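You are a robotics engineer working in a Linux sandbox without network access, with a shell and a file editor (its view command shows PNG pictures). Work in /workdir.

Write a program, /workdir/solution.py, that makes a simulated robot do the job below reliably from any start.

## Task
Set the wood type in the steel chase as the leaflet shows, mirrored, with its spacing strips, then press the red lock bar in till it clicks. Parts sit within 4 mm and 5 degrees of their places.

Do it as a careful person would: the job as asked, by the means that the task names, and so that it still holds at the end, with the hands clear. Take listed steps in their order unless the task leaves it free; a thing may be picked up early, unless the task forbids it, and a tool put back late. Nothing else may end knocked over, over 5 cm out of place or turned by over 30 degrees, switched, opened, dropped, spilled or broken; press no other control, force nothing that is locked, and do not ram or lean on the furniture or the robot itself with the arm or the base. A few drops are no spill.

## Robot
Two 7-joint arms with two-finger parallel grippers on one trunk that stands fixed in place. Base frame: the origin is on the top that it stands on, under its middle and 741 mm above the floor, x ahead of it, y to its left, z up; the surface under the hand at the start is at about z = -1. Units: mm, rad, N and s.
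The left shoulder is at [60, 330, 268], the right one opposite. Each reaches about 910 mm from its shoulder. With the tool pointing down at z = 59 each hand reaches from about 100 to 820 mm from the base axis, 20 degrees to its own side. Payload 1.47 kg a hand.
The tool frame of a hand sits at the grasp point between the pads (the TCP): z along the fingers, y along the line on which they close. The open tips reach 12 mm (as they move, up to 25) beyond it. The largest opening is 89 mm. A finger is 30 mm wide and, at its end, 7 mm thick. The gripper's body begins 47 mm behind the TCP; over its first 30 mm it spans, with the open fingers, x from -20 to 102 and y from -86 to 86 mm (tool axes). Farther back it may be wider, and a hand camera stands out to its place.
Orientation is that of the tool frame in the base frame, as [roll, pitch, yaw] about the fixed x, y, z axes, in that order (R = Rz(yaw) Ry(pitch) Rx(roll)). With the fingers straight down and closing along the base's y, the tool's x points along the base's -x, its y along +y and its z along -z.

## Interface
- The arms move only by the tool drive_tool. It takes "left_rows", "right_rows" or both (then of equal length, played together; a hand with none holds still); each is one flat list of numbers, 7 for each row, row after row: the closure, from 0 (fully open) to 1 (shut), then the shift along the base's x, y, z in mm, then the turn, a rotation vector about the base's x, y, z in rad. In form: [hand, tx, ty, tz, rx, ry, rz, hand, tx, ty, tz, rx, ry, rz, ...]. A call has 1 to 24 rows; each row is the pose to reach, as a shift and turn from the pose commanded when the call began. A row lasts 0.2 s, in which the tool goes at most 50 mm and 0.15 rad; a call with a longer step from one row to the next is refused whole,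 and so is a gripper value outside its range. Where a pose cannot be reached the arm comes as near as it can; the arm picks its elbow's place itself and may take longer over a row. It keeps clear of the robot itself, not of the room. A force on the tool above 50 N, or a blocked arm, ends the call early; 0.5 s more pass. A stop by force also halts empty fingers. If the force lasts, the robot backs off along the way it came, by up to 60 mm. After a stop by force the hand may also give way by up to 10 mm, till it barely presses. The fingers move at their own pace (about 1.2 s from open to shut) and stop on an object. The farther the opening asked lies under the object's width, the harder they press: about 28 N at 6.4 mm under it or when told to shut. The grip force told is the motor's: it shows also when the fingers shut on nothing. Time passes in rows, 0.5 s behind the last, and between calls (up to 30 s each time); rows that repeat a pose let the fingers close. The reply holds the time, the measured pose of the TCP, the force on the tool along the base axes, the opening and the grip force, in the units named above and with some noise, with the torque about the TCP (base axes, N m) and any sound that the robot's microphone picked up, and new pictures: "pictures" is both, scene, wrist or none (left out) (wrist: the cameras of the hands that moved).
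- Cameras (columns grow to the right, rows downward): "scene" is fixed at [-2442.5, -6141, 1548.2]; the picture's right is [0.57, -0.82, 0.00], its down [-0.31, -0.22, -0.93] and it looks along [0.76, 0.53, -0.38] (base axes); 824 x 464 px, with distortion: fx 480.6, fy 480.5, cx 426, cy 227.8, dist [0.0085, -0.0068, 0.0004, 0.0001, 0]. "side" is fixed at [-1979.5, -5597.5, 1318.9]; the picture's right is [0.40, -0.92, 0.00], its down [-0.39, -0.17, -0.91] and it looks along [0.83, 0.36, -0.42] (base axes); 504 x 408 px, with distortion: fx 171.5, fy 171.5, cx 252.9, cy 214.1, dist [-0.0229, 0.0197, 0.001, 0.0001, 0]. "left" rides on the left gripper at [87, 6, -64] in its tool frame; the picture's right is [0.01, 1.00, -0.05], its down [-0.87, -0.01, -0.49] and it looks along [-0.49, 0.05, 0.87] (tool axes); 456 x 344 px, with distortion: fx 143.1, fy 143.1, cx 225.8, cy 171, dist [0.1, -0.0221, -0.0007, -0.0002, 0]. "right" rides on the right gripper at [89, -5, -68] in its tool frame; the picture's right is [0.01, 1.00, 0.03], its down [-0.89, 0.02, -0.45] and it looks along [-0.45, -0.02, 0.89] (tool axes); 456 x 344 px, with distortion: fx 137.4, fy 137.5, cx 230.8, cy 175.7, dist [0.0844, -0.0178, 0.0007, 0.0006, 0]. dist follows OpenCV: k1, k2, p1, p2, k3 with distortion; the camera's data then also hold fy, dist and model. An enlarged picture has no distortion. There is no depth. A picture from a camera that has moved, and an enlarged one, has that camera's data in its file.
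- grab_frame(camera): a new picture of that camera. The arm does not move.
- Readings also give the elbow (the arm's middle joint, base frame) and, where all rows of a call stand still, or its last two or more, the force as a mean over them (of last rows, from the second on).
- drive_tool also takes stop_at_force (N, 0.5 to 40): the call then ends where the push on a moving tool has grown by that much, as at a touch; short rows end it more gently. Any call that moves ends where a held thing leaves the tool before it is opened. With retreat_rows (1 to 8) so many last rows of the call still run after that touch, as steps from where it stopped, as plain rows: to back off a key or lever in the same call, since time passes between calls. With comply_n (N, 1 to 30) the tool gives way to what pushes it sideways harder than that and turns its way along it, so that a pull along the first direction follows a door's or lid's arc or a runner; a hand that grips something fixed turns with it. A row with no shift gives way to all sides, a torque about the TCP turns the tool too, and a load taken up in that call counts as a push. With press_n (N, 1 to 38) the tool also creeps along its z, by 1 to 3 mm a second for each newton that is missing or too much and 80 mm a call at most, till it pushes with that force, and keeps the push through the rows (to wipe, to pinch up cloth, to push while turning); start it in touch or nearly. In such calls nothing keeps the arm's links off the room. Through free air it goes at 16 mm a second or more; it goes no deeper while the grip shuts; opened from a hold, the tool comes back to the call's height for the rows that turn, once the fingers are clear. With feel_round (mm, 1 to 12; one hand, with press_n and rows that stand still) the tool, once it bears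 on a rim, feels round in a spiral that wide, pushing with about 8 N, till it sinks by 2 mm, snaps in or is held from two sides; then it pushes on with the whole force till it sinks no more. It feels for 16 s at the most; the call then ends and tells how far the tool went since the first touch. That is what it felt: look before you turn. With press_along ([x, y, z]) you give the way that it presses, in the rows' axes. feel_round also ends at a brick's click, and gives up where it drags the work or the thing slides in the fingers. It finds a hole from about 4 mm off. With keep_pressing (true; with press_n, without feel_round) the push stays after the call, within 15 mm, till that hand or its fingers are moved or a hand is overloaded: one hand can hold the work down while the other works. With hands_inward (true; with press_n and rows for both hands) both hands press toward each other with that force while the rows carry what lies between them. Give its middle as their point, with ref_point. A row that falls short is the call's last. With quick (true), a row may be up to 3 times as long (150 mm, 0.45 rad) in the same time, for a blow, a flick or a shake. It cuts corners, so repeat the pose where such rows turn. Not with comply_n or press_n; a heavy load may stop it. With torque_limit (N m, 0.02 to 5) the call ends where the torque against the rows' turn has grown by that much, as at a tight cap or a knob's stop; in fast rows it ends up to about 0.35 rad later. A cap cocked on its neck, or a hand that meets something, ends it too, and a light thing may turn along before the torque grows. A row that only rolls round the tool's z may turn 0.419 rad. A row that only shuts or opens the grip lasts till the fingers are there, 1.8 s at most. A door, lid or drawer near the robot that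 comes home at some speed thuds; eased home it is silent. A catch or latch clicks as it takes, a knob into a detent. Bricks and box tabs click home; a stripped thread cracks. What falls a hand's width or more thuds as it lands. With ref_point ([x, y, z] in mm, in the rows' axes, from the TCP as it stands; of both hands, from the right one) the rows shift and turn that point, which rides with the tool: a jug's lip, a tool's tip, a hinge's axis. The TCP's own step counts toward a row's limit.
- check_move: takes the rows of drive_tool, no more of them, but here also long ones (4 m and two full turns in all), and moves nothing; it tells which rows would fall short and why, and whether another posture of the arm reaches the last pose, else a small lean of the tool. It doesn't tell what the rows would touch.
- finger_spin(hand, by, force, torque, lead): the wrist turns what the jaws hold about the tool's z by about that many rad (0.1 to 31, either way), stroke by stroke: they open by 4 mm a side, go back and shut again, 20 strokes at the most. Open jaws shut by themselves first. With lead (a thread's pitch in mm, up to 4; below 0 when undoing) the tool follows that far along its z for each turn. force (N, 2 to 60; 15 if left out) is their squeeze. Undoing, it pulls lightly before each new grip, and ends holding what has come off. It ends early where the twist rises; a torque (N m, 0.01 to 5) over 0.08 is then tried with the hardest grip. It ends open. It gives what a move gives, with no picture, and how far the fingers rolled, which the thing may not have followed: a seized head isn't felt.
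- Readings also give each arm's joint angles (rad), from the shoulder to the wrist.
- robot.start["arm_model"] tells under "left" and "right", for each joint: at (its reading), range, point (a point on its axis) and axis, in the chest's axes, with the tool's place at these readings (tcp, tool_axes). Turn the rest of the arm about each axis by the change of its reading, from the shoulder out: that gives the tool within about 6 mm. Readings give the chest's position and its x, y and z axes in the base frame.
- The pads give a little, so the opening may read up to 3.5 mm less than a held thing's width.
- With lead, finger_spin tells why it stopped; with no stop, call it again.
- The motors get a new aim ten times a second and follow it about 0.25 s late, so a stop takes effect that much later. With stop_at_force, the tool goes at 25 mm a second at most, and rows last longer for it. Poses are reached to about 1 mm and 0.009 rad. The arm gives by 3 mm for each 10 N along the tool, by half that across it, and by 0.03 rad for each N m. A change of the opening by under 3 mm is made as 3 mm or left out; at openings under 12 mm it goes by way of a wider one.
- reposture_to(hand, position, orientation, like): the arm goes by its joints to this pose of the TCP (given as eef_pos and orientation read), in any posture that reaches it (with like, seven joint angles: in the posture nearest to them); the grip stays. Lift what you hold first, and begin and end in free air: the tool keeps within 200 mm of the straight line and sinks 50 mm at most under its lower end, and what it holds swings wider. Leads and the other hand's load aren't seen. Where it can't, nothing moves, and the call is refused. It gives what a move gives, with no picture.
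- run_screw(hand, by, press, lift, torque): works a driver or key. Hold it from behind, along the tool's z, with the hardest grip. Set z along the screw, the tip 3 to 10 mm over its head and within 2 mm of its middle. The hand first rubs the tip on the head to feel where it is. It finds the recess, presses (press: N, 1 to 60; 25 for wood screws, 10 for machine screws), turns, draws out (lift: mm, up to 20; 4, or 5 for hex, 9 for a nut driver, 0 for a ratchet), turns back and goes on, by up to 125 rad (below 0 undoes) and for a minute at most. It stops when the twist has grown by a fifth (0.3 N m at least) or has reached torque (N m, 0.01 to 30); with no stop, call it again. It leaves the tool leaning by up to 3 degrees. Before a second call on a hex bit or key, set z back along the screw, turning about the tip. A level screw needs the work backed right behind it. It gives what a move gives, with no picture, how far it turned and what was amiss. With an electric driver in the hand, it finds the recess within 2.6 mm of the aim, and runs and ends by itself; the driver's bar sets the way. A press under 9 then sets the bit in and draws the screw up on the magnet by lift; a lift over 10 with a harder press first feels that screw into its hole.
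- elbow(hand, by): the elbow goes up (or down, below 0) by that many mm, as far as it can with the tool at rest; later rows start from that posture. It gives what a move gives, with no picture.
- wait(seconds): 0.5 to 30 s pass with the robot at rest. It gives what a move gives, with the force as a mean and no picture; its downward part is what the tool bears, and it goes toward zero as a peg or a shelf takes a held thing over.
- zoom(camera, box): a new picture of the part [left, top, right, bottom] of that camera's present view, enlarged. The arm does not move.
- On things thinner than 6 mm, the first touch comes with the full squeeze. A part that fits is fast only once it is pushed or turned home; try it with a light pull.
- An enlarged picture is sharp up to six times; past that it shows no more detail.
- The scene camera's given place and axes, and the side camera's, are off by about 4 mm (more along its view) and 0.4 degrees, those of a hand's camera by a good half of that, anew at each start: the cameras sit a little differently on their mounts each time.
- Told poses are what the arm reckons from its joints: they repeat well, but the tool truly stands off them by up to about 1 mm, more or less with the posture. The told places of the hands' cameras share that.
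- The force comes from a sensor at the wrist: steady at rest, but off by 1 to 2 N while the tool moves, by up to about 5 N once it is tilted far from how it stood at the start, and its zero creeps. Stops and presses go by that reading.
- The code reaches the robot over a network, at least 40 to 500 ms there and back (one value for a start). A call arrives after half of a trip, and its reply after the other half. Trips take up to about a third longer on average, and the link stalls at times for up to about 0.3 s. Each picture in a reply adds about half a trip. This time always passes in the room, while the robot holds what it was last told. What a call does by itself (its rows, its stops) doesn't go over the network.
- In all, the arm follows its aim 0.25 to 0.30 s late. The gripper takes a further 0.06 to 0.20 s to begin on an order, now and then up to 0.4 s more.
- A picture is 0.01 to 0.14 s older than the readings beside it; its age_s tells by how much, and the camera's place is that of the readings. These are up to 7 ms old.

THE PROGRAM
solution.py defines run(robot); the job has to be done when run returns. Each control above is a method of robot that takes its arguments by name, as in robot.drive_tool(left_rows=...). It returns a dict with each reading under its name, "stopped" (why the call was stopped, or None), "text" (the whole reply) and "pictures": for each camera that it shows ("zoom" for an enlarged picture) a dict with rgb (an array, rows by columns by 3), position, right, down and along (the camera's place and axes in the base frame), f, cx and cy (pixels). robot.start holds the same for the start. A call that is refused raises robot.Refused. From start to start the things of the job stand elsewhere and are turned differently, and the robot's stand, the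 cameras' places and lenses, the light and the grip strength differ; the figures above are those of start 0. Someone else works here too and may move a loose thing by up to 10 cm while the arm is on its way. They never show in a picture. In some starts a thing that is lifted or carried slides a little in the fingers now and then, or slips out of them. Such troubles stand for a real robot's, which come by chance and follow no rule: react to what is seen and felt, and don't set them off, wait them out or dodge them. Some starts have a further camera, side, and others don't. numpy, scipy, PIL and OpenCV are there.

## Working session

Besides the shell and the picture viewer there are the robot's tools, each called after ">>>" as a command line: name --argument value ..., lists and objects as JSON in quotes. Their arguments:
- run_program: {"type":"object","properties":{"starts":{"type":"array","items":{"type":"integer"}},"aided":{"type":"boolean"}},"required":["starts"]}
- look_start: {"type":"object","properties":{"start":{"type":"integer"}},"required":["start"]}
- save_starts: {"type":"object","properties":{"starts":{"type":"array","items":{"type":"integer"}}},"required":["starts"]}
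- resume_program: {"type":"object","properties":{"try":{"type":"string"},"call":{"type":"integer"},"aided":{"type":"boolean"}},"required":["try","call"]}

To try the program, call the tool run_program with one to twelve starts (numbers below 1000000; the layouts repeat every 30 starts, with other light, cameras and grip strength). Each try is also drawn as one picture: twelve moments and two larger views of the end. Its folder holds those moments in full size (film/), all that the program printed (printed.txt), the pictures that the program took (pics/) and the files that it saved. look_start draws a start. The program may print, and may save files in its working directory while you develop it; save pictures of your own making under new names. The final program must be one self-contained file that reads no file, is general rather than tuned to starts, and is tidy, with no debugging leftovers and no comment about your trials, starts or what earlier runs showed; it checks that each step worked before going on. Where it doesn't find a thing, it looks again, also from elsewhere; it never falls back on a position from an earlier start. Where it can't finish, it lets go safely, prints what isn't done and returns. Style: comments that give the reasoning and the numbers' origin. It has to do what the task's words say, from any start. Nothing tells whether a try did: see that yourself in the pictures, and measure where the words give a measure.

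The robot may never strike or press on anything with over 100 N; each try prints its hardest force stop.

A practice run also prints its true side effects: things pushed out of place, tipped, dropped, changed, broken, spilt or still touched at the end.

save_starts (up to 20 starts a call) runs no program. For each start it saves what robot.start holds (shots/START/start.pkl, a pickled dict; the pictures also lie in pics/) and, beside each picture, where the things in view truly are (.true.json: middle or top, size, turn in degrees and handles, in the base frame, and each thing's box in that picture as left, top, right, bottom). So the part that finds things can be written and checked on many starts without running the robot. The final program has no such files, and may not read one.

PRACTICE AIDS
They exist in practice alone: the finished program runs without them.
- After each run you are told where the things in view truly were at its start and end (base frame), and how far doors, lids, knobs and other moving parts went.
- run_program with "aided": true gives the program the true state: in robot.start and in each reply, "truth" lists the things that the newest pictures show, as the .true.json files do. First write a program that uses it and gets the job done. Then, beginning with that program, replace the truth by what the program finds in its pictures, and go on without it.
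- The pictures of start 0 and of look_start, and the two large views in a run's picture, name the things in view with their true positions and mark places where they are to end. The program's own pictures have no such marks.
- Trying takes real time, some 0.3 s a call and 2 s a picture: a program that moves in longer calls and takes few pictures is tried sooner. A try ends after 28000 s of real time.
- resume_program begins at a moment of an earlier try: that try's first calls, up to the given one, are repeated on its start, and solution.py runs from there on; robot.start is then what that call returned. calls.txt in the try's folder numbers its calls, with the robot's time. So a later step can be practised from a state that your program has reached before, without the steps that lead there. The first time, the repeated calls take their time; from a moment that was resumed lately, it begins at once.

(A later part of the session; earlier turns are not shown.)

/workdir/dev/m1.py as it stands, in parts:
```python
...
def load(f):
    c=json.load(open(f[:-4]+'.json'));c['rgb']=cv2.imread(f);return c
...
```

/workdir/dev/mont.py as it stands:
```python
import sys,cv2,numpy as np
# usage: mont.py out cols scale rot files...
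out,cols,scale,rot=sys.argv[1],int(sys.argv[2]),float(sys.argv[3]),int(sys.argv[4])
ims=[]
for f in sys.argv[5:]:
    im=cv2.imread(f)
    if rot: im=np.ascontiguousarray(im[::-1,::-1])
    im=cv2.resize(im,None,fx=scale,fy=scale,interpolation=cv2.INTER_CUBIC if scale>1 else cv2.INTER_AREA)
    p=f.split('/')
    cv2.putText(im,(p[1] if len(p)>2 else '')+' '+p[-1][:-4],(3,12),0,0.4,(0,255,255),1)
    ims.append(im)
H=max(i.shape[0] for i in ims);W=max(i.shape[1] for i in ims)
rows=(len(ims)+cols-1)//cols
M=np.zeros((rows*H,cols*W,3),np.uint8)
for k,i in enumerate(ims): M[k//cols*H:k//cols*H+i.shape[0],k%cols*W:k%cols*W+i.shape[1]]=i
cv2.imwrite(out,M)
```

View /workdir/view/a.png

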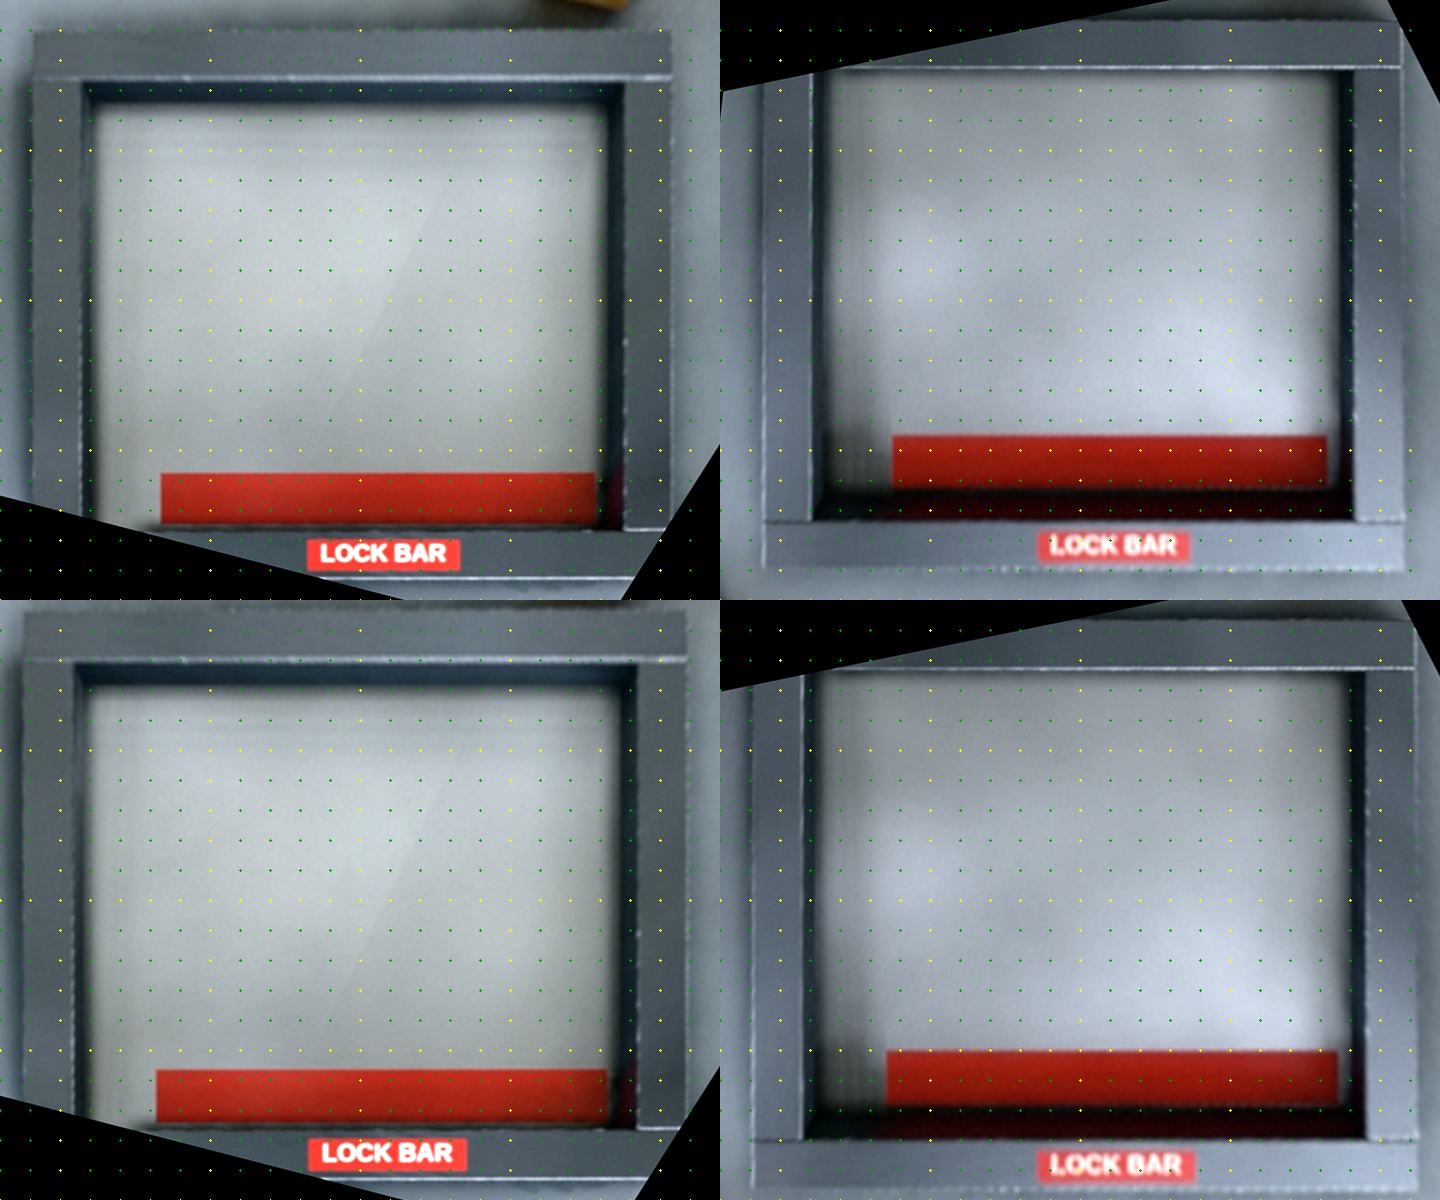

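```bash
cd /workdir && cat > dev/k0.py <<'E'
import pickle,numpy as np
from scipy.spatial.transform import Rotation as Rot
np.set_printoptions(suppress=True,precision=3)
for s in (0,10):
  d=pickle.load(open(f'shots/{s}/start.pkl','rb'))
  for h in('left','right'):
    m=d['arm_model'][h]
    P=np.array(m['point']+[m['tcp']]);A=np.array(m['axis']+m['tool_axes'])
    for i in range(7):
        R=Rot.from_rotvec(-m['at'][i]*A[i]/np.linalg.norm(A[i])).as_matrix()
        P[i+1:]=(P[i+1:]-P[i])@R.T+P[i];A[i+1:]=A[i+1:]@R.T
    print(h,np.round(P,1).tolist(),np.round(A,3).tolist())
import os
for s in sorted(int(x) for x in os.listdir('shots') if os.path.exists(f'shots/{x}/start.pkl')):
  d=pickle.load(open(f'shots/{s}/start.pkl','rb'));o=[]
  for h in('left','right'):
    R=Rot.from_euler('xyz',d[h+'_orientation']).as_matrix();c=d['pictures'][h]
    o+=[np.round(R.T@(c['position']-d[h+'_eef_pos'])),np.round(R.T@c['along'],2),c['f'],c['model']]
  print(s,*o)
E
python3 dev/k0.py
```

```text
left [[60.0, 330.0, 0.0], [60.0, 330.0, 0.0], [60.0, 330.0, 293.0], [112.5, 330.0, 293.0], [35.0, 330.0, 635.5], [35.0, 330.0, 635.5], [-41.1, 330.0, 732.4], [-41.1, 330.0, 882.2]] [[0.0, 0.0, -1.0], [0.0, 1.0, 0.0], [0.0, -0.0, -1.0], [-0.0, 1.0, 0.0], [0.0, -0.0, -1.0], [-0.0, 1.0, 0.0], [0.0, -0.0, -1.0], [-1.0, -0.0, -0.0], [0.0, -1.0, 0.0], [-0.0, 0.0, 1.0]]
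right [[60.0, -330.0, 0.0], [60.0, -330.0, 0.0], [60.1, -330.0, 293.1], [112.5, -330.0, 293.0], [35.1, -330.0, 635.6], [35.1, -330.0, 635.6], [-40.9, -330.0, 732.5], [-40.9, -330.1, 882.3]] [[0.0, 0.0, 1.0], [0.0, 1.0, 0.0], [0.0, 0.0, 1.0], [0.0, 1.0, 0.0], [0.0, -0.0, 1.0], [0.0, 1.0, 0.0], [0.0, -0.0, 1.0], [-1.0, 0.0, 0.0], [-0.0, -1.0, -0.0], [0.0, -0.0, 1.0]]
left [[60.0, 330.0, 0.0], [60.0, 330.0, 0.0], [60.0, 330.0, 293.0], [112.5, 330.0, 293.0], [35.0, 330.0, 635.5], [35.0, 330.0, 635.5], [-41.0, 330.0, 732.6], [-41.0, 329.9, 882.4]] [[0.0, 0.0, -1.0], [0.0, 1.0, 0.0], [-0.0, -0.0, -1.0], [0.0, 1.0, 0.0], [-0.0, -0.0, -1.0], [0.0, 1.0, 0.0], [-0.0, -0.0, -1.0], [-1.0, 0.0, 0.0], [-0.0, -1.0, 0.0], [0.0, 0.0, 1.0]]
right [[60.0, -330.0, 0.0], [60.0, -330.0, 0.0], [59.9, -330.0, 293.1], [112.5, -330.0, 293.1], [35.0, -330.1, 635.6], [35.0, -330.1, 635.6], [-41.0, -330.0, 732.6], [-41.1, -330.0, 882.4]] [[0.0, 0.0, 1.0], [-0.0, 1.0, 0.0], [-0.0, 0.0, 1.0], [0.0, 1.0, 0.0], [-0.0, -0.0, 1.0], [0.0, 1.0, 0.0], [0.0, 0.0, 1.0], [-1.0, -0.0, 0.0], [0.0, -1.0, -0.0], [0.0, 0.0, 1.0]]
0 [ 87.   6. -62.] [-0.49  0.05  0.87] 143.1 radial [ 90.  -5. -68.] [-0.45 -0.02  0.89] 137.4 radial
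1 [ 89.  -5. -68.] [-0.54 -0.05  0.84] 166.0 radial [ 90.   1. -70.] [-0.5   0.01  0.86] 142.5 radial
2 [ 84.   2. -63.] [-0.47  0.01  0.88] 149.4 radial [ 90.  -5. -68.] [-0.55 -0.    0.83] 115.2 radial
3 [ 91.   3. -67.] [-0.49  0.06  0.87] 182.5 radial [ 91.  -2. -66.] [-0.58 -0.06  0.81] 154.3 radial
5 [ 94.  -4. -69.] [-0.55 -0.01  0.84] 151.2 radial [ 87.  -2. -64.] [-0.53  0.07  0.84] 174.4 radial
6 [ 88.   1. -68.] [-0.48 -0.03  0.88] 167.9 radial [ 89.  -3. -69.] [-0.48  0.04  0.88] 145.9 radial
7 [ 86.  -5. -67.] [-0.56  0.01  0.83] 166.6 radial [ 90.  -1. -69.] [-0.5  -0.03  0.87] 152.0 radial
8 [ 90.   4. -68.] [-0.56 -0.02  0.83] 135.7 radial [ 88.   5. -63.] [-0.44 -0.03  0.9 ] 149.0 radial
9 [ 91.  -5. -68.] [-0.57 -0.04  0.82] 174.3 radial [ 94.  -5. -67.] [-0.48 -0.01  0.88] 191.0 radial
10 [ 91.   3. -67.] [-0.51  0.01  0.86] 146.2 radial [ 85.  -3. -65.] [-0.46  0.04  0.89] 152.9 radial
11 [ 95.  -4. -68.] [-0.46 -0.01  0.89] 150.9 radial [ 87.  -3. -65.] [-0.49  0.02  0.87] 169.2 radial
12 [ 88.  -2. -68.] [-0.52 -0.01  0.86] 191.1 radial [ 93.   2. -66.] [-0.56  0.02  0.83] 150.6 radial
13 [ 93.   5. -69.] [-0.55 -0.03  0.84] 162.3 radial [ 86.  -1. -68.] [-0.59  0.01  0.81] 126.3 radial
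14 [ 84.  -2. -65.] [-0.55 -0.02  0.83] 134.3 radial [ 93.  -3. -66.] [-0.53 -0.04  0.85] 130.9 radial
15 [ 87.  -6. -62.] [-0.59 -0.05  0.81] 156.5 radial [ 84.  -0. -66.] [-0.58 -0.06  0.81] 147.8 radial
16 [ 88.  -1. -67.] [-0.53 -0.05  0.85] 128.0 radial [ 91.  -0. -63.] [-0.47  0.07  0.88] 121.6 radial
17 [ 88.   0. -68.] [-0.55 -0.01  0.83] 189.8 radial [ 91.   1. -70.] [-0.53 -0.06  0.85] 135.2 radial
18 [ 87.  -1. -65.] [-0.47  0.05  0.88] 132.9 radial [ 85.  -6. -64.] [-0.5  -0.05  0.87] 148.0 radial
19 [ 87.  -6. -63.] [-0.45 -0.03  0.89] 168.1 radial [ 85.  -4. -64.] [-0.44  0.03  0.9 ] 147.0 radial
20 [ 88.  -6. -66.] [-0.46  0.06  0.88] 166.5 radial [ 89.   4. -67.] [-0.58  0.05  0.81] 135.7 radial
21 [ 87.  -1. -64.] [-0.52 -0.01  0.86] 131.9 radial [ 90.   0. -65.] [-0.46 -0.01  0.89] 164.9 radial
22 [ 87.   3. -68.] [-0.46 -0.    0.89] 165.3 radial [ 86.  -4. -67.] [-0.59 -0.01  0.81] 144.7 radial
23 [ 86.   6. -67.] [-0.55  0.01  0.83] 137.6 radial [ 88.  -4. -65.] [-0.55  0.07  0.83] 154.6 radial
24 [ 88.  -3. -64.] [-0.56 -0.03  0.83] 146.0 radial [ 89.  -2. -68.] [-0.59  0.01  0.81] 153.7 radial
25 [ 90.   1. -66.] [-0.54  0.    0.84] 190.6 radial [ 92.   4. -65.] [-0.49  0.03  0.87] 157.2 radial
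26 [ 89.  -2. -69.] [-0.53 -0.07  0.85] 181.4 radial [ 85.   2. -64.] [-0.56  0.03  0.82] 142.8 radial
27 [ 91.  -1. -68.] [-0.52  0.05  0.85] 154.8 radial [ 90.   4. -64.] [-0.58 -0.01  0.82] 123.2 radial
28 [ 93.   1. -66.] [-0.56  0.02  0.83] 133.6 radial [ 83.  -5. -63.] [-0.57 -0.01  0.82] 130.6 radial
29 [ 83.   1. -63.] [-0.55  0.01  0.84] 124.6 radial [ 87.  -3. -65.] [-0.54  0.02  0.84] 135.1 radial
34 [ 91.   6. -62.] [-0.57  0.02  0.82] 172.4 radial [ 88.   3. -64.] [-0.52  0.06  0.85] 117.5 radial
```

```bash
cd /workdir && cat > dev/kin.py <<'E'
import numpy as np, time, pickle, cv2
from scipy.spatial.transform import Rotation as Rot
np.set_printoptions(suppress=True,precision=3,linewidth=200)
SH={'left':np.array([60.,330,268]),'right':np.array([60.,-330,268])}
SIGN={'left':np.array([-1,1,-1,1,-1,1,-1.]),'right':np.ones(7)}
LO=np.array([-3.054,-2.024,-3.054,-0.052,-3.054,-1.658,-3.054]);HI=np.array([3.054,2.059,3.054,3.159,3.054,3.106,3.054])
LINK=np.array([[0,0,0],[0,0,0],[52.5,0,293],[-77.5,0,342.5],[0,0,0],[-76,0,97],[0,0,149.8]])
def down(yaw): return Rot.from_euler('z',yaw).as_matrix()@np.diag([-1.,1,-1])
def fk(h,q):
    q=np.atleast_2d(q);R=np.eye(3);p=np.tile(SH[h],(len(q),1));Rs=[];ps=[]
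    for i in range(7):
        R=R@Rot.from_euler('zy'[i%2],q[:,i]).as_matrix();Rs.append(R);ps.append(p);p=p+R@LINK[i]
    return p,R*[-1,-1,1],ps,Rs
def ik(h,p,R,q):
    q=np.array(np.atleast_2d(q),float);w=np.array([1,1,.02,1,1,1,1])
    for it in range(60):
        a,A,ps,Rs=fk(h,q)
        e=np.hstack([(p-a)/300,Rot.from_matrix(R@A.transpose(0,2,1)).as_rotvec()])
        ax=[Rs[i][:,:,2-i%2] for i in range(7)]
        J=np.stack([np.hstack([np.cross(ax[i],a-ps[i])/300,ax[i]]) for i in range(7)],2)*w
        d=w*(J.transpose(0,2,1)@np.linalg.solve(J@J.transpose(0,2,1)+1e-5*np.eye(6),e[...,None]))[...,0]
        q=np.clip(q+d/np.maximum(1,np.abs(d).max(1,keepdims=True)/0.3),LO+.05,HI-.05)
    return q,np.abs(e).max(1)
def seed(h,p,R,flip=0):
    d=np.array(p)-R[:,2]*247-SH[h];t=np.arctan2(d[1],d[0]);q7=t-np.arctan2(R[1,0],R[0,0])
    if flip: q7+=np.pi
    return np.array([t,0.1,0,2.4,flip*2.9,-0.6 if flip else 0.7,(q7+np.pi)%(2*np.pi)-np.pi])
class B:
    def __init__(s,robot):
        s.r=robot; s.last=robot.start; s.cl={'left':0,'right':0}
        s.cam={h:robot.start['pictures'][h] for h in s.cl};s.mount={}
        for h in s.cl:
            p,R=s.pose(h);c=s.cam[h]
            s.mount[h]=(R.T@(c['position']-p),R.T@np.array([c['right'],c['down'],c['along']]).T)
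    def pose(s,h): return np.array(s.last[h+'_eef_pos'],float),Rot.from_euler('xyz',s.last[h+'_orientation']).as_matrix()
    def q(s,h): return np.array(s.last[h+'_joint angles'])*SIGN[h]
    def jump(s,h,p,R,flip=0,sd=None):
        q,e=ik(h,np.array(p,float),R,seed(h,p,R,flip) if sd is None else sd);q=q[0];t=s.last['t'];t0=time.time()
        try:
            s.last=s.r.reposture_to(hand=h,position=[float(x) for x in p],orientation=Rot.from_matrix(R).as_euler('xyz').tolist(),like=(q*SIGN[h]).tolist())
        except s.r.Refused as x:
            print('jump REFUSED',h,p,q,e,x);return False
        a,A=s.pose(h)
        print('jump',h,p,q,e,'dq',s.q(h)-q,'dp',a-p,Rot.from_matrix(A@R.T).as_rotvec(),'dt %.1f real %.1f'%(s.last['t']-t,time.time()-t0),s.last['stopped']);return True
    def go(s,h,p=None,R=None,cl=None,step=40,hold=1,**k):
        p0,R0=s.pose(h)
        p=p0 if p is None else np.array(p,float); R=R0 if R is None else R
        if cl is not None: s.cl[h]=cl
        d=p-p0; w=Rot.from_matrix(R@R0.T).as_rotvec()
        n=min(24-hold,int(max(1,np.ceil(np.linalg.norm(d)/step),np.ceil(np.linalg.norm(w)/0.14))));rows=[]
        for i in list(range(1,n+1))+[n]*hold: rows+=[s.cl[h],*(d*i/n),*(w*i/n)]
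        r=s.r.drive_tool(**{h+'_rows':[float(x) for x in rows]},**k); s.last=r
        q,Q=s.pose(h)
        print('go',h,np.round(p,1),'err',q-p,np.round(Rot.from_matrix(Q@R.T).as_rotvec(),3),r[h+'_ft_force'],r[h+'_finger_gap'],r[h+'_finger_force'],(r['stopped'] or '')[:70],r['t'])
        return r
    def zoom(s,h,pt,times):
        p,R=s.pose(h);t,M=s.mount[h];c=s.cam[h]
        x=(R@M).T@(np.array(pt)-p-R@t);x=x[:2]/x[2];r2=x@x;x=x*(1+c['dist'][0]*r2+c['dist'][1]*r2*r2)
        u,v=x[0]*c['f']+c['cx'],x[1]*c['f']+c['cy'];w,hh=228/times,172/times
        u=np.clip(u,w,456-w);v=np.clip(v,hh,344-hh)
        return s.r.zoom(camera=h,box=[float(u-w),float(v-hh),float(u+w),float(v+hh)])
E
cat dev/kin.py - > solution.py <<'E'
def run(robot):
    b=B(robot);L,Rr='left','right'
    b.jump(Rr,[300,-350,350],down(1.5))
    b.jump(L,[300,150,250],down(-np.pi/2))
    b.jump(Rr,[300,-150,280],Rot.from_euler('x',1.0).as_matrix()@down(np.pi/2))
    for cl in (0,0.4,0.7,1):
        b.go(L,cl=cl,hold=7); b.zoom(Rr,[300,150,270],5)
    b.zoom(Rr,[300,150,400],1.6)
    b.jump(L,[300,150,250],down(0.01))
    b.zoom(Rr,[270,150,290],4); b.zoom(Rr,[300,150,400],1.6)
    b.zoom(Rr,[60,330,200],2.5); b.zoom(Rr,[0,0,100],2)
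    b.jump(Rr,[300,-350,350],down(1.5))
    for p in ([300,150,200],[300,150,190],[300,152,190],[250,100,100]):
        b.jump(L,p,down(0.01))
        for i in range(2):
            b.last=robot.wait(seconds=0.5);print('  ',b.pose(L)[0]-p)
    for d in ([0,0,0],[.3,0,0],[.6,0,0],[.6,.3,0],[.6,.3,.3],[0,0,0],[10,10,-10],[10,10,-10],[10,10,-10]):
        b.go(L,np.array(p)+d,down(0.01),hold=0)
        b.last=robot.wait(seconds=0.5);print('  ',b.pose(L)[0]-p-d)
    b.jump(L,[300,350,300],down(1))
    b.go(Rr,cl=0.35,hold=4)
    b.jump(Rr,[70,-600,200],down(np.pi/2))
    b.zoom(Rr,[60,-330,100],1.3)
    for r,tilt,flip in ((220,0,0),(180,.3,0),(150,.4,0),(120,.5,0),(100,.6,0),(90,.6,0),(80,.7,0),(220,0,0),(220,0,1),(170,0,1),(150,0,1),(130,0,1),(110,0,1),(100,.2,1),(90,.3,1),(220,0,1)):
        if b.jump(Rr,[70,-330-r,60],Rot.from_euler('x',tilt).as_matrix()@down(np.pi/2),flip) and r<125: robot.grab_frame(camera='right')
E
```

```text
(no output)
```

>>> run_program --starts '[19]' --aided true

```text
start 19: the program ran to its end; ended at 101 s after 70 calls; force stops 0; side effects: none; picture: runs/007_start19/film.png
truly, at the start (base frame, mm): steel chase middle [238.0, -144.0, -1.0], turned -102.0 degrees; green spacing strip middle [402.0, 347.0, -3.0], turned 116.0 degrees; brown spacing strip middle [357.0, 233.0, -3.0], turned 151.0 degrees; brown spacing strip middle [367.0, -416.0, -3.0], turned 155.0 degrees; wood letter c middle [287.0, -319.0, 2.0], turned -54.0 degrees; wood letter u middle [271.0, 376.0, 2.0], turned -41.0 degrees; wood letter r middle [456.0, 157.0, 2.0], turned -37.0 degrees; wood letter r middle [63.0, -421.0, 2.0], turned -119.0 degrees; wood letter y middle [231.0, -502.0, 2.0], turned -172.0 degrees; wood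 letter w middle [351.0, 144.0, 2.0], turned -136.0 degrees; wood letter e middle [0.0, -136.0, 2.0], turned 171.0 degrees; wood letter e middle [320.0, 22.0, 2.0], turned -71.0 degrees; wood letter k middle [281.0, 130.0, 2.0], turned -102.0 degrees; star block middle [128.0, 30.0, 2.0], turned -102.0 degrees; lock bar middle [291.0, -639.0, 1.0], turned -92.0 degrees; leaflet middle [547.0, -133.0, 123.0], turned -98.0 degrees
truly, at the end (base frame, mm): steel chase middle [238.0, -144.0, -1.0], turned -102.0 degrees; green spacing strip middle [402.0, 347.0, -3.0], turned 116.0 degrees; brown spacing strip middle [357.0, 233.0, -3.0], turned 151.0 degrees; brown spacing strip middle [367.0, -416.0, -3.0], turned 155.0 degrees; wood letter c middle [287.0, -319.0, 2.0], turned -54.0 degrees; wood letter u middle [271.0, 376.0, 2.0], turned -41.0 degrees; wood letter r middle [456.0, 157.0, 2.0], turned -37.0 degrees; wood letter r middle [63.0, -421.0, 2.0], turned -119.0 degrees; wood letter y middle [231.0, -502.0, 2.0], turned -172.0 degrees; wood letter w middle [351.0, 144.0, 2.0], turned -136.0 degrees; wood letter e middle [0.0, -136.0, 2.0], turned 171.0 degrees; wood letter e middle [320.0, 22.0, 2.0], turned -71.0 degrees; wood letter k middle [281.0, 130.0, 2.0], turned -102.0 degrees; star block middle [128.0, 30.0, 2.0], turned -102.0 degrees; lock bar middle [291.0, -639.0, 1.0], turned -92.0 degrees; wood letter t middle [224.0, -424.0, 2.0], turned -47.0 degrees
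0.3 -0.1 -0.3] [-0.005 -0.003 -0.002] dt 1.3 real 1.0 None
jump right [70, -480, 60] [-1.527 -0.459  0.     2.993  0.02   1.007  0.03 ] [0.] dq [ 0.04  -0.005 -0.051  0.002 -0.023  0.002  0.017] dp [-0.3 -0.1  0.6] [-0.002 -0.003 -0.003] dt 1.1 real 0.8 None
jump right [70, -450, 60] [-1.525 -0.463  0.     3.011  0.025  1.093  0.029] [0.] dq [ 0.019 -0.008 -0.024  0.005 -0.011 -0.004  0.008] dp [ 0.2 -0.2 -0.2] [-0.006 -0.001 -0.001] dt 1.1 real 0.8 None
jump right [70, -430, 60] [-1.525 -0.41   0.     3.     0.028  1.151  0.026] [0.] dq [ 0.024  0.    -0.03  -0.002 -0.012  0.003  0.009] dp [-0.3  0.3  0.3] [0.002 0.    0.   ] dt 1.4 real 0.9 None
jump REFUSED right [70, -420, 60] [-1.523 -0.457  0.     3.033  0.029  1.166  0.028] [0.] it found no way there; nothing moved
jump REFUSED right [70, -410, 60] [-1.525 -0.349  0.     2.992  0.031  1.199  0.023] [0.] it found no way there; nothing moved
jump right [70, -550, 60] [-1.525 -0.58   0.     3.107  0.     0.615  0.045] [0.] dq [ 0.022  0.001 -0.037 -0.004 -0.03   0.003  0.016] dp [-0.1 -0.3  0.4] [ 0.002 -0.004 -0.   ] dt 2.5 real 1.3 None
jump right [70, -550, 60] [-1.525  0.003  0.     2.594  3.004 -0.541 -3.004] [0.087] dq [ 1.809 -1.134 -1.396  0.183 -1.105 -0.679  1.332] dp [ 0.1 -0.2  0.4] [ 0.003 -0.002 -0.   ] dt 4.8 real 4.0 None
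jump right [70, -500, 60] [-1.51  -0.148 -0.002  2.766  3.004 -0.522 -3.004] [0.085] dq [ 0.3   -0.002 -0.262  0.002  0.057 -0.     0.033] dp [ 0.1  0.  -0.3] [0.002 0.002 0.001] dt 2.7 real 2.3 None
jump right [70, -480, 60] [-1.501 -0.216 -0.002  2.832  3.004 -0.522 -3.004] [0.085] dq [ 0.545 -0.028 -0.441  0.009 -0.067 -0.009  0.222] dp [-0.1  0.1  0. ] [0.002 0.    0.001] dt 1.2 real 0.9 None
jump right [70, -460, 60] [-1.489 -0.288 -0.003  2.898  3.004 -0.529 -3.004] [0.084] dq [ 0.604 -0.051 -0.447  0.018 -0.142 -0.021  0.36 ] dp [0. 0. 0.] [0.002 0.    0.001] dt 1.2 real 0.8 None
jump REFUSED right [70, -440, 60] [-1.474 -0.368 -0.003  2.964  3.004 -0.545 -3.004] [0.085] it found no way there; nothing moved
jump REFUSED right [70, -430, 60] [-1.51  -0.146 -0.001  2.848  3.004 -0.634 -3.004] [0.107] it found no way there; nothing moved
jump REFUSED right [70, -420, 60] [-1.517 -0.054 -0.     2.81   3.004 -0.68  -3.004] [0.114] it found no way there; nothing moved
jump right [70, -550, 60] [-1.525  0.003  0.     2.594  3.004 -0.541 -3.004] [0.087] dq [ 1.809 -1.134 -1.398  0.183 -1.107 -0.679  1.335] dp [ 0.  -0.1 -0.1] [ 0.004 -0.002 -0.001] dt 3.1 real 1.7 None
```

```bash
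cd /workdir && head -44 runs/007_start19/printed.txt | cut -c1-235; python3 dev/mont.py view/a.png 4 0.9 1 runs/007_start19/pics/*_zoom.png $(ls runs/007_start19/pics/*_right.png | tail -2)
```

```text
jump right [300, -350, 350] [-0.083 -0.806 -0.     2.346 -0.     1.602  1.558] [0.] dq [-0.039  0.     0.026  0.     0.016 -0.002 -0.019] dp [0.2 0.2 0. ] [-0.004 -0.001 -0.   ] dt 5.3 real 3.7 None
jump left [300, 150, 250] [-0.644 -0.61   0.     2.521 -0.     1.23  -2.214] [0.] dq [ 0.058 -0.003 -0.051  0.003 -0.026 -0.003  0.024] dp [ 0.  -0.2 -0.1] [ 0.004 -0.006  0.   ] dt 6.4 real 4.9 None
jump right [300, -150, 280] [-0.069 -0.799 -0.     2.798  1.02   1.398  1.171] [0.] dq [ 0.006 -0.    -0.002  0.002  0.001 -0.005  0.002] dp [ 0.1  0.5 -0.2] [ 0.    -0.001 -0.   ] dt 2.1 real 1.7 None
go left [300.  149.7 249.9] err [0. 0. 0.] [0. 0. 0.] [0.3, -0.3, 0.1] 88.8 0.0  16.2
go left [300.  149.7 249.9] err [0. 0. 0.] [0. 0. 0.] [0.1, -0.2, 0.0] 52.8 0.1  19.5
go left [300.  149.7 249.9] err [0. 0. 0.] [0. 0. 0.] [-0.1, 0.0, 0.2] 26.8 0.0  22.9
go left [300.  149.7 249.9] err [0. 0. 0.] [0. 0. 0.] [-0.1, -0.1, 0.0] 0.0 22.9  26.0
jump left [300, 150, 250] [-0.644 -0.61   0.     2.521 -0.     1.23   2.488] [0.] dq [-0.033  0.001  0.03  -0.001  0.014 -0.001 -0.013] dp [ 0.1 -0.6  0.2] [-0.004  0.002  0.001] dt 7.0 real 4.8 None
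jump right [300, -350, 350] [-0.083 -0.806 -0.     2.346 -0.     1.602  1.558] [0.] dq [-0.027 -0.004  0.016  0.001  0.01  -0.003 -0.017] dp [ 0.3  0.  -0.1] [-0.002 -0.003  0.003] dt 3.5 real 1.9 None
jump left [300, 150, 200] [-0.644 -0.569  0.     2.64  -0.     1.07   2.488] [0.] dq [-0.035  0.     0.033  0.001  0.019 -0.002 -0.018] dp [ 0.   0.  -0.6] [-0.001 -0.     0.001] dt 1.2 real 0.9 None
   [ 0.   0.  -0.2]
   [ 0.   0.  -0.2]
jump left [300, 150, 190] [-0.644 -0.557 -0.     2.662 -0.     1.037  2.488] [0.] dq [-0.037  0.002  0.035  0.     0.021 -0.002 -0.018] dp [ 0.5 -0.2 -0.3] [-0.002 -0.     0.001] dt 1.1 real 0.8 None
   [ 0.5 -0.2 -0.1]
   [ 0.5 -0.2 -0.1]
jump left [300, 152, 190] [-0.638 -0.562  0.     2.665  0.     1.038  2.493] [0.] dq [-0.016 -0.     0.017 -0.     0.01  -0.001 -0.006] dp [0.6 0.2 0. ] [-0.002 -0.     0.001] dt 1.1 real 0.8 None
   [0.6 0.  0. ]
   [0.6 0.  0. ]
jump left [250, 100, 100] [-0.88  -0.368 -0.     2.815  0.     0.695  2.251] [0.] dq [ 0.     0.    -0.002  0.     0.002 -0.002 -0.003] dp [-0.4  0.1 -0.3] [ 0.002 -0.002  0.001] dt 1.3 real 1.0 None
   [-0.3  0.1 -0.3]
   [-0.3  0.1 -0.3]
go left [250. 100. 100.] err [-0.2  0.   0.6] [-0.002 -0.002  0.001] [-0.1, 0.1, 0.1] 0.0 22.9  52.1
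   [-0.2  0.   0.6]
go left [250.3 100.  100. ] err [ 0.9 -0.2 -0.1] [0.    0.007 0.001] [-0.1, -0.2, -0.3] 0.0 22.6  54.3
   [ 0.8 -0.1 -0.4]
go left [250.6 100.  100. ] err [0.1 0.2 0.2] [-0.003 -0.002  0.001] [0.1, -0.2, 0.0] 0.0 22.1  56.6
   [0.2 0.  0.4]
go left [250.6 100.3 100. ] err [-0.4 -0.6 -0.2] [ 0.007 -0.003  0.001] [0.3, -0.1, 0.0] 0.0 22.4  58.8
   [-0.4 -0.6 -0.2]
go left [250.6 100.3 100.3] err [-0.2  0.7 -0.6] [-0.002 -0.001  0.001] [0.0, -0.2, 0.0] 0.0 22.9  61.0
   [-0.2  0.6 -0.5]
go left [250. 100. 100.] err [ 0.3 -0.3  0.8] [-0.002 -0.001  0.001] [-0.2, -0.3, -0.1] 0.0 22.4  63.2
   [ 0.3 -0.2  0.7]
go left [260. 110.  90.] err [ 0.  -0.1 -0.3] [ 0.     0.009 -0.001] [-0.2, 0.0, 0.0] 0.0 22.8  65.5
   [-0.1 -0.1 -0.2]
go left [260. 110.  90.] err [-0.2 -0.1 -0.2] [-0.002 -0.002  0.001] [-0.2, 0.0, -0.1] 0.0 22.9  67.7
   [-0.2 -0.1 -0.2]
go left [260. 110.  90.] err [-0.2 -0.1 -0.2] [-0.002 -0.002 -0.001] [0.2, -0.1, 0.0] 0.0 23.1  69.9
   [-0.2 -0.1 -0.2]
jump left [300, 350, 300] [ 0.083 -0.842  0.     2.508 -0.     1.475  2.225] [0.] dq [-0.041 -0.006  0.031  0.004  0.019 -0.002 -0.022] dp [-0.2  0.2  0.3] [-0.004 -0.006  0.001] dt 2.0 real 1.7 None
go right [ 300.3 -350.   349.7] err [0. 0. 0.] [0. 0. 0.] [-0.2, 0.3, 0.5] 58.0 0.0  75.6
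jump right [70, -600, 200] [-1.534 -0.697 -0.     2.719 -0.     1.12   0.037] [0.] dq [ 0.033 -0.001 -0.031  0.002 -0.019  0.001  0.019] dp [ 0.   0.6 -0.1] [-0.    -0.002 -0.001] dt 2.6 real 2.1 None
jump right [70, -550, 60] [-1.525 -0.58   0.     3.107  0.     0.615  0.045] [0.] dq [ 0.014 -0.003 -0.026  0.001 -0.021 -0.001  0.013] dp [-0.4 -0.1  0.4] [-0.002 -0.002 -0.001] dt 2.0 real 1.3 None
jump right [70, -510, 60] [-1.528 -0.445  0.     2.979  0.016  0.908  0.031] [0.] dq [ 0.034 -0.005 -0.045  0.004 -0.021 -0.004  0.014] dp [-0.3 -0.1 -0.3] [-0.005 -0.003 -0.002] dt 1.3 real 1.0 None
```

View /workdir/view/a.png

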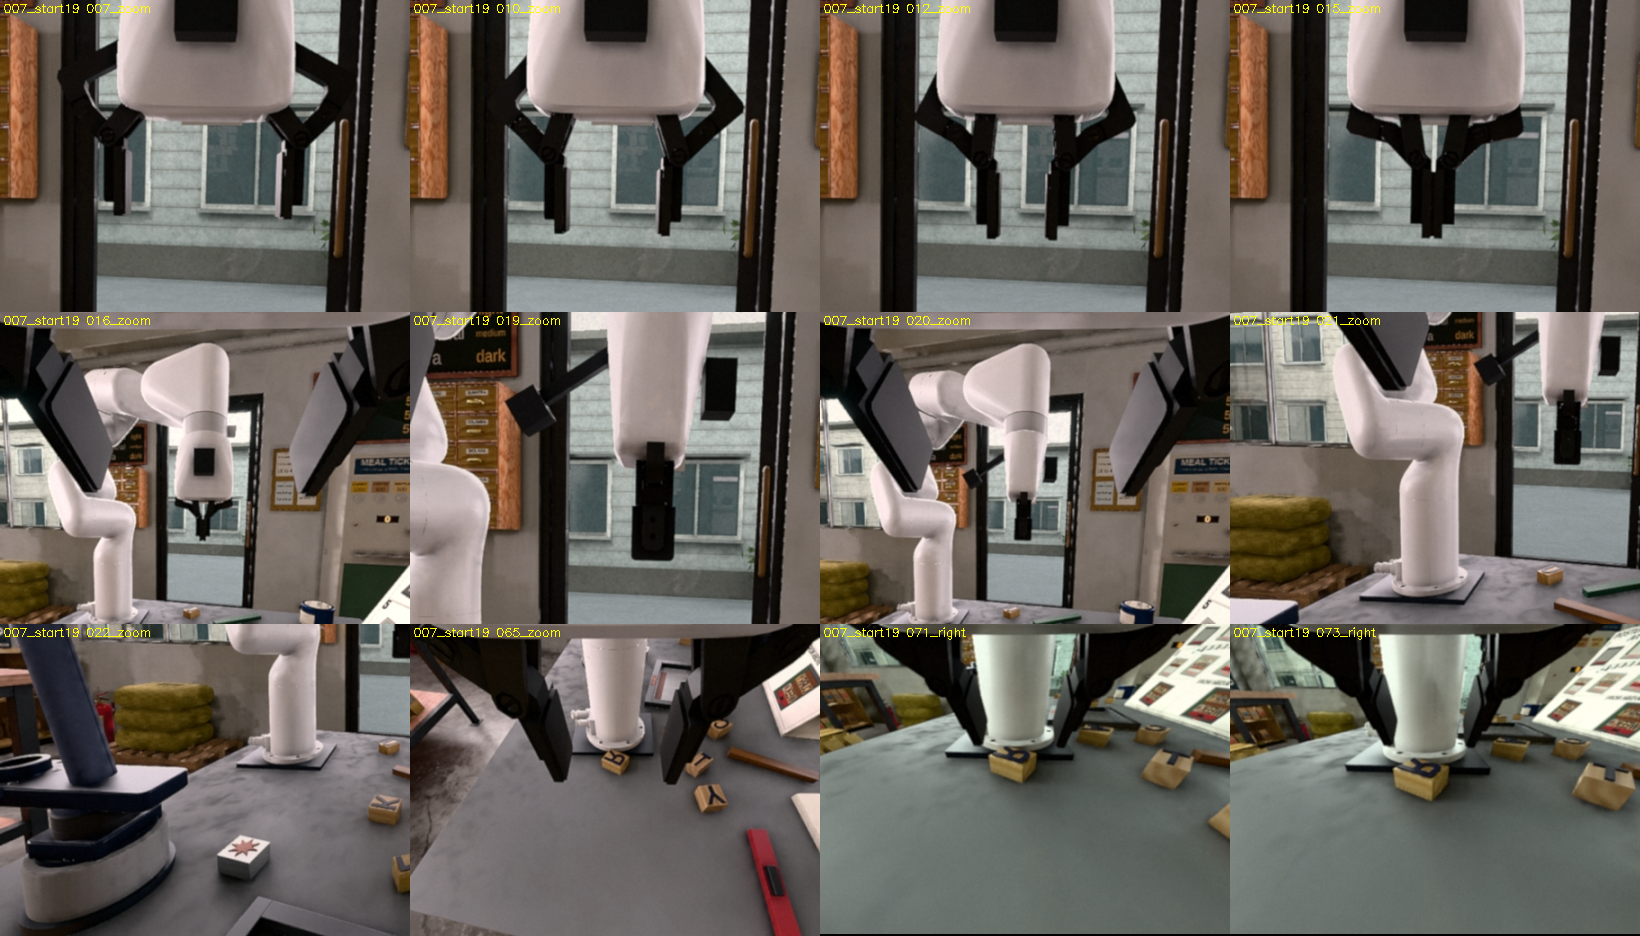

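```bash
cd /workdir && cat > dev/m2.py <<'E'
import sys,cv2,numpy as np,json,glob
def load(f):
    c=json.load(open(f[:-4]+'.json'));c['rgb']=cv2.imread(f);return c
def proj(c,P):
    x=(P-c['position'])@np.array([c['right'],c['down'],c['along']]).T
    return x[...,:2]/x[...,2:]*c['f']+[c['cx'],c['cy']]
def rect(n,o,x0,z1,s,g):
    c=load(f'runs/007_start19/pics/{n}_zoom.png')
    X,Z=np.meshgrid(x0+np.arange(540)/s,z1-np.arange(500)/s)
    P=np.stack([X,0*X,Z],-1)+o
    im=cv2.remap(c['rgb'],proj(c,P).astype(np.float32),None,cv2.INTER_CUBIC);im=(255*(im/255.)**.55).astype(np.uint8)
    for x in range(-400,400,g):
        for z in range(-100,600,g): cv2.circle(im,(int((x-x0)*s),int((z1-z)*s)),2 if x==0 or z==0 else 1,(0,255,255) if x%(5*g)==0 or z%(5*g)==0 else (0,160,0),-1)
    return im
o=np.array([300,149.7,249.9])
ims=[rect('010',o,-15,70,5,10),rect('016',o,-150,330,1.4,20),rect('019',o,-120,150,2.8,10),rect('020',o,-200,330,1.4,20),rect('021',[60,330,0],-200,400,1.2,20),rect('022',[0,0,0],-120,180,2.4,10)]
cv2.imwrite('view/a.png',np.vstack([np.hstack(ims[:3]),np.hstack(ims[3:])]))
E
python3 dev/m2.py
```

```text
(no output)
```

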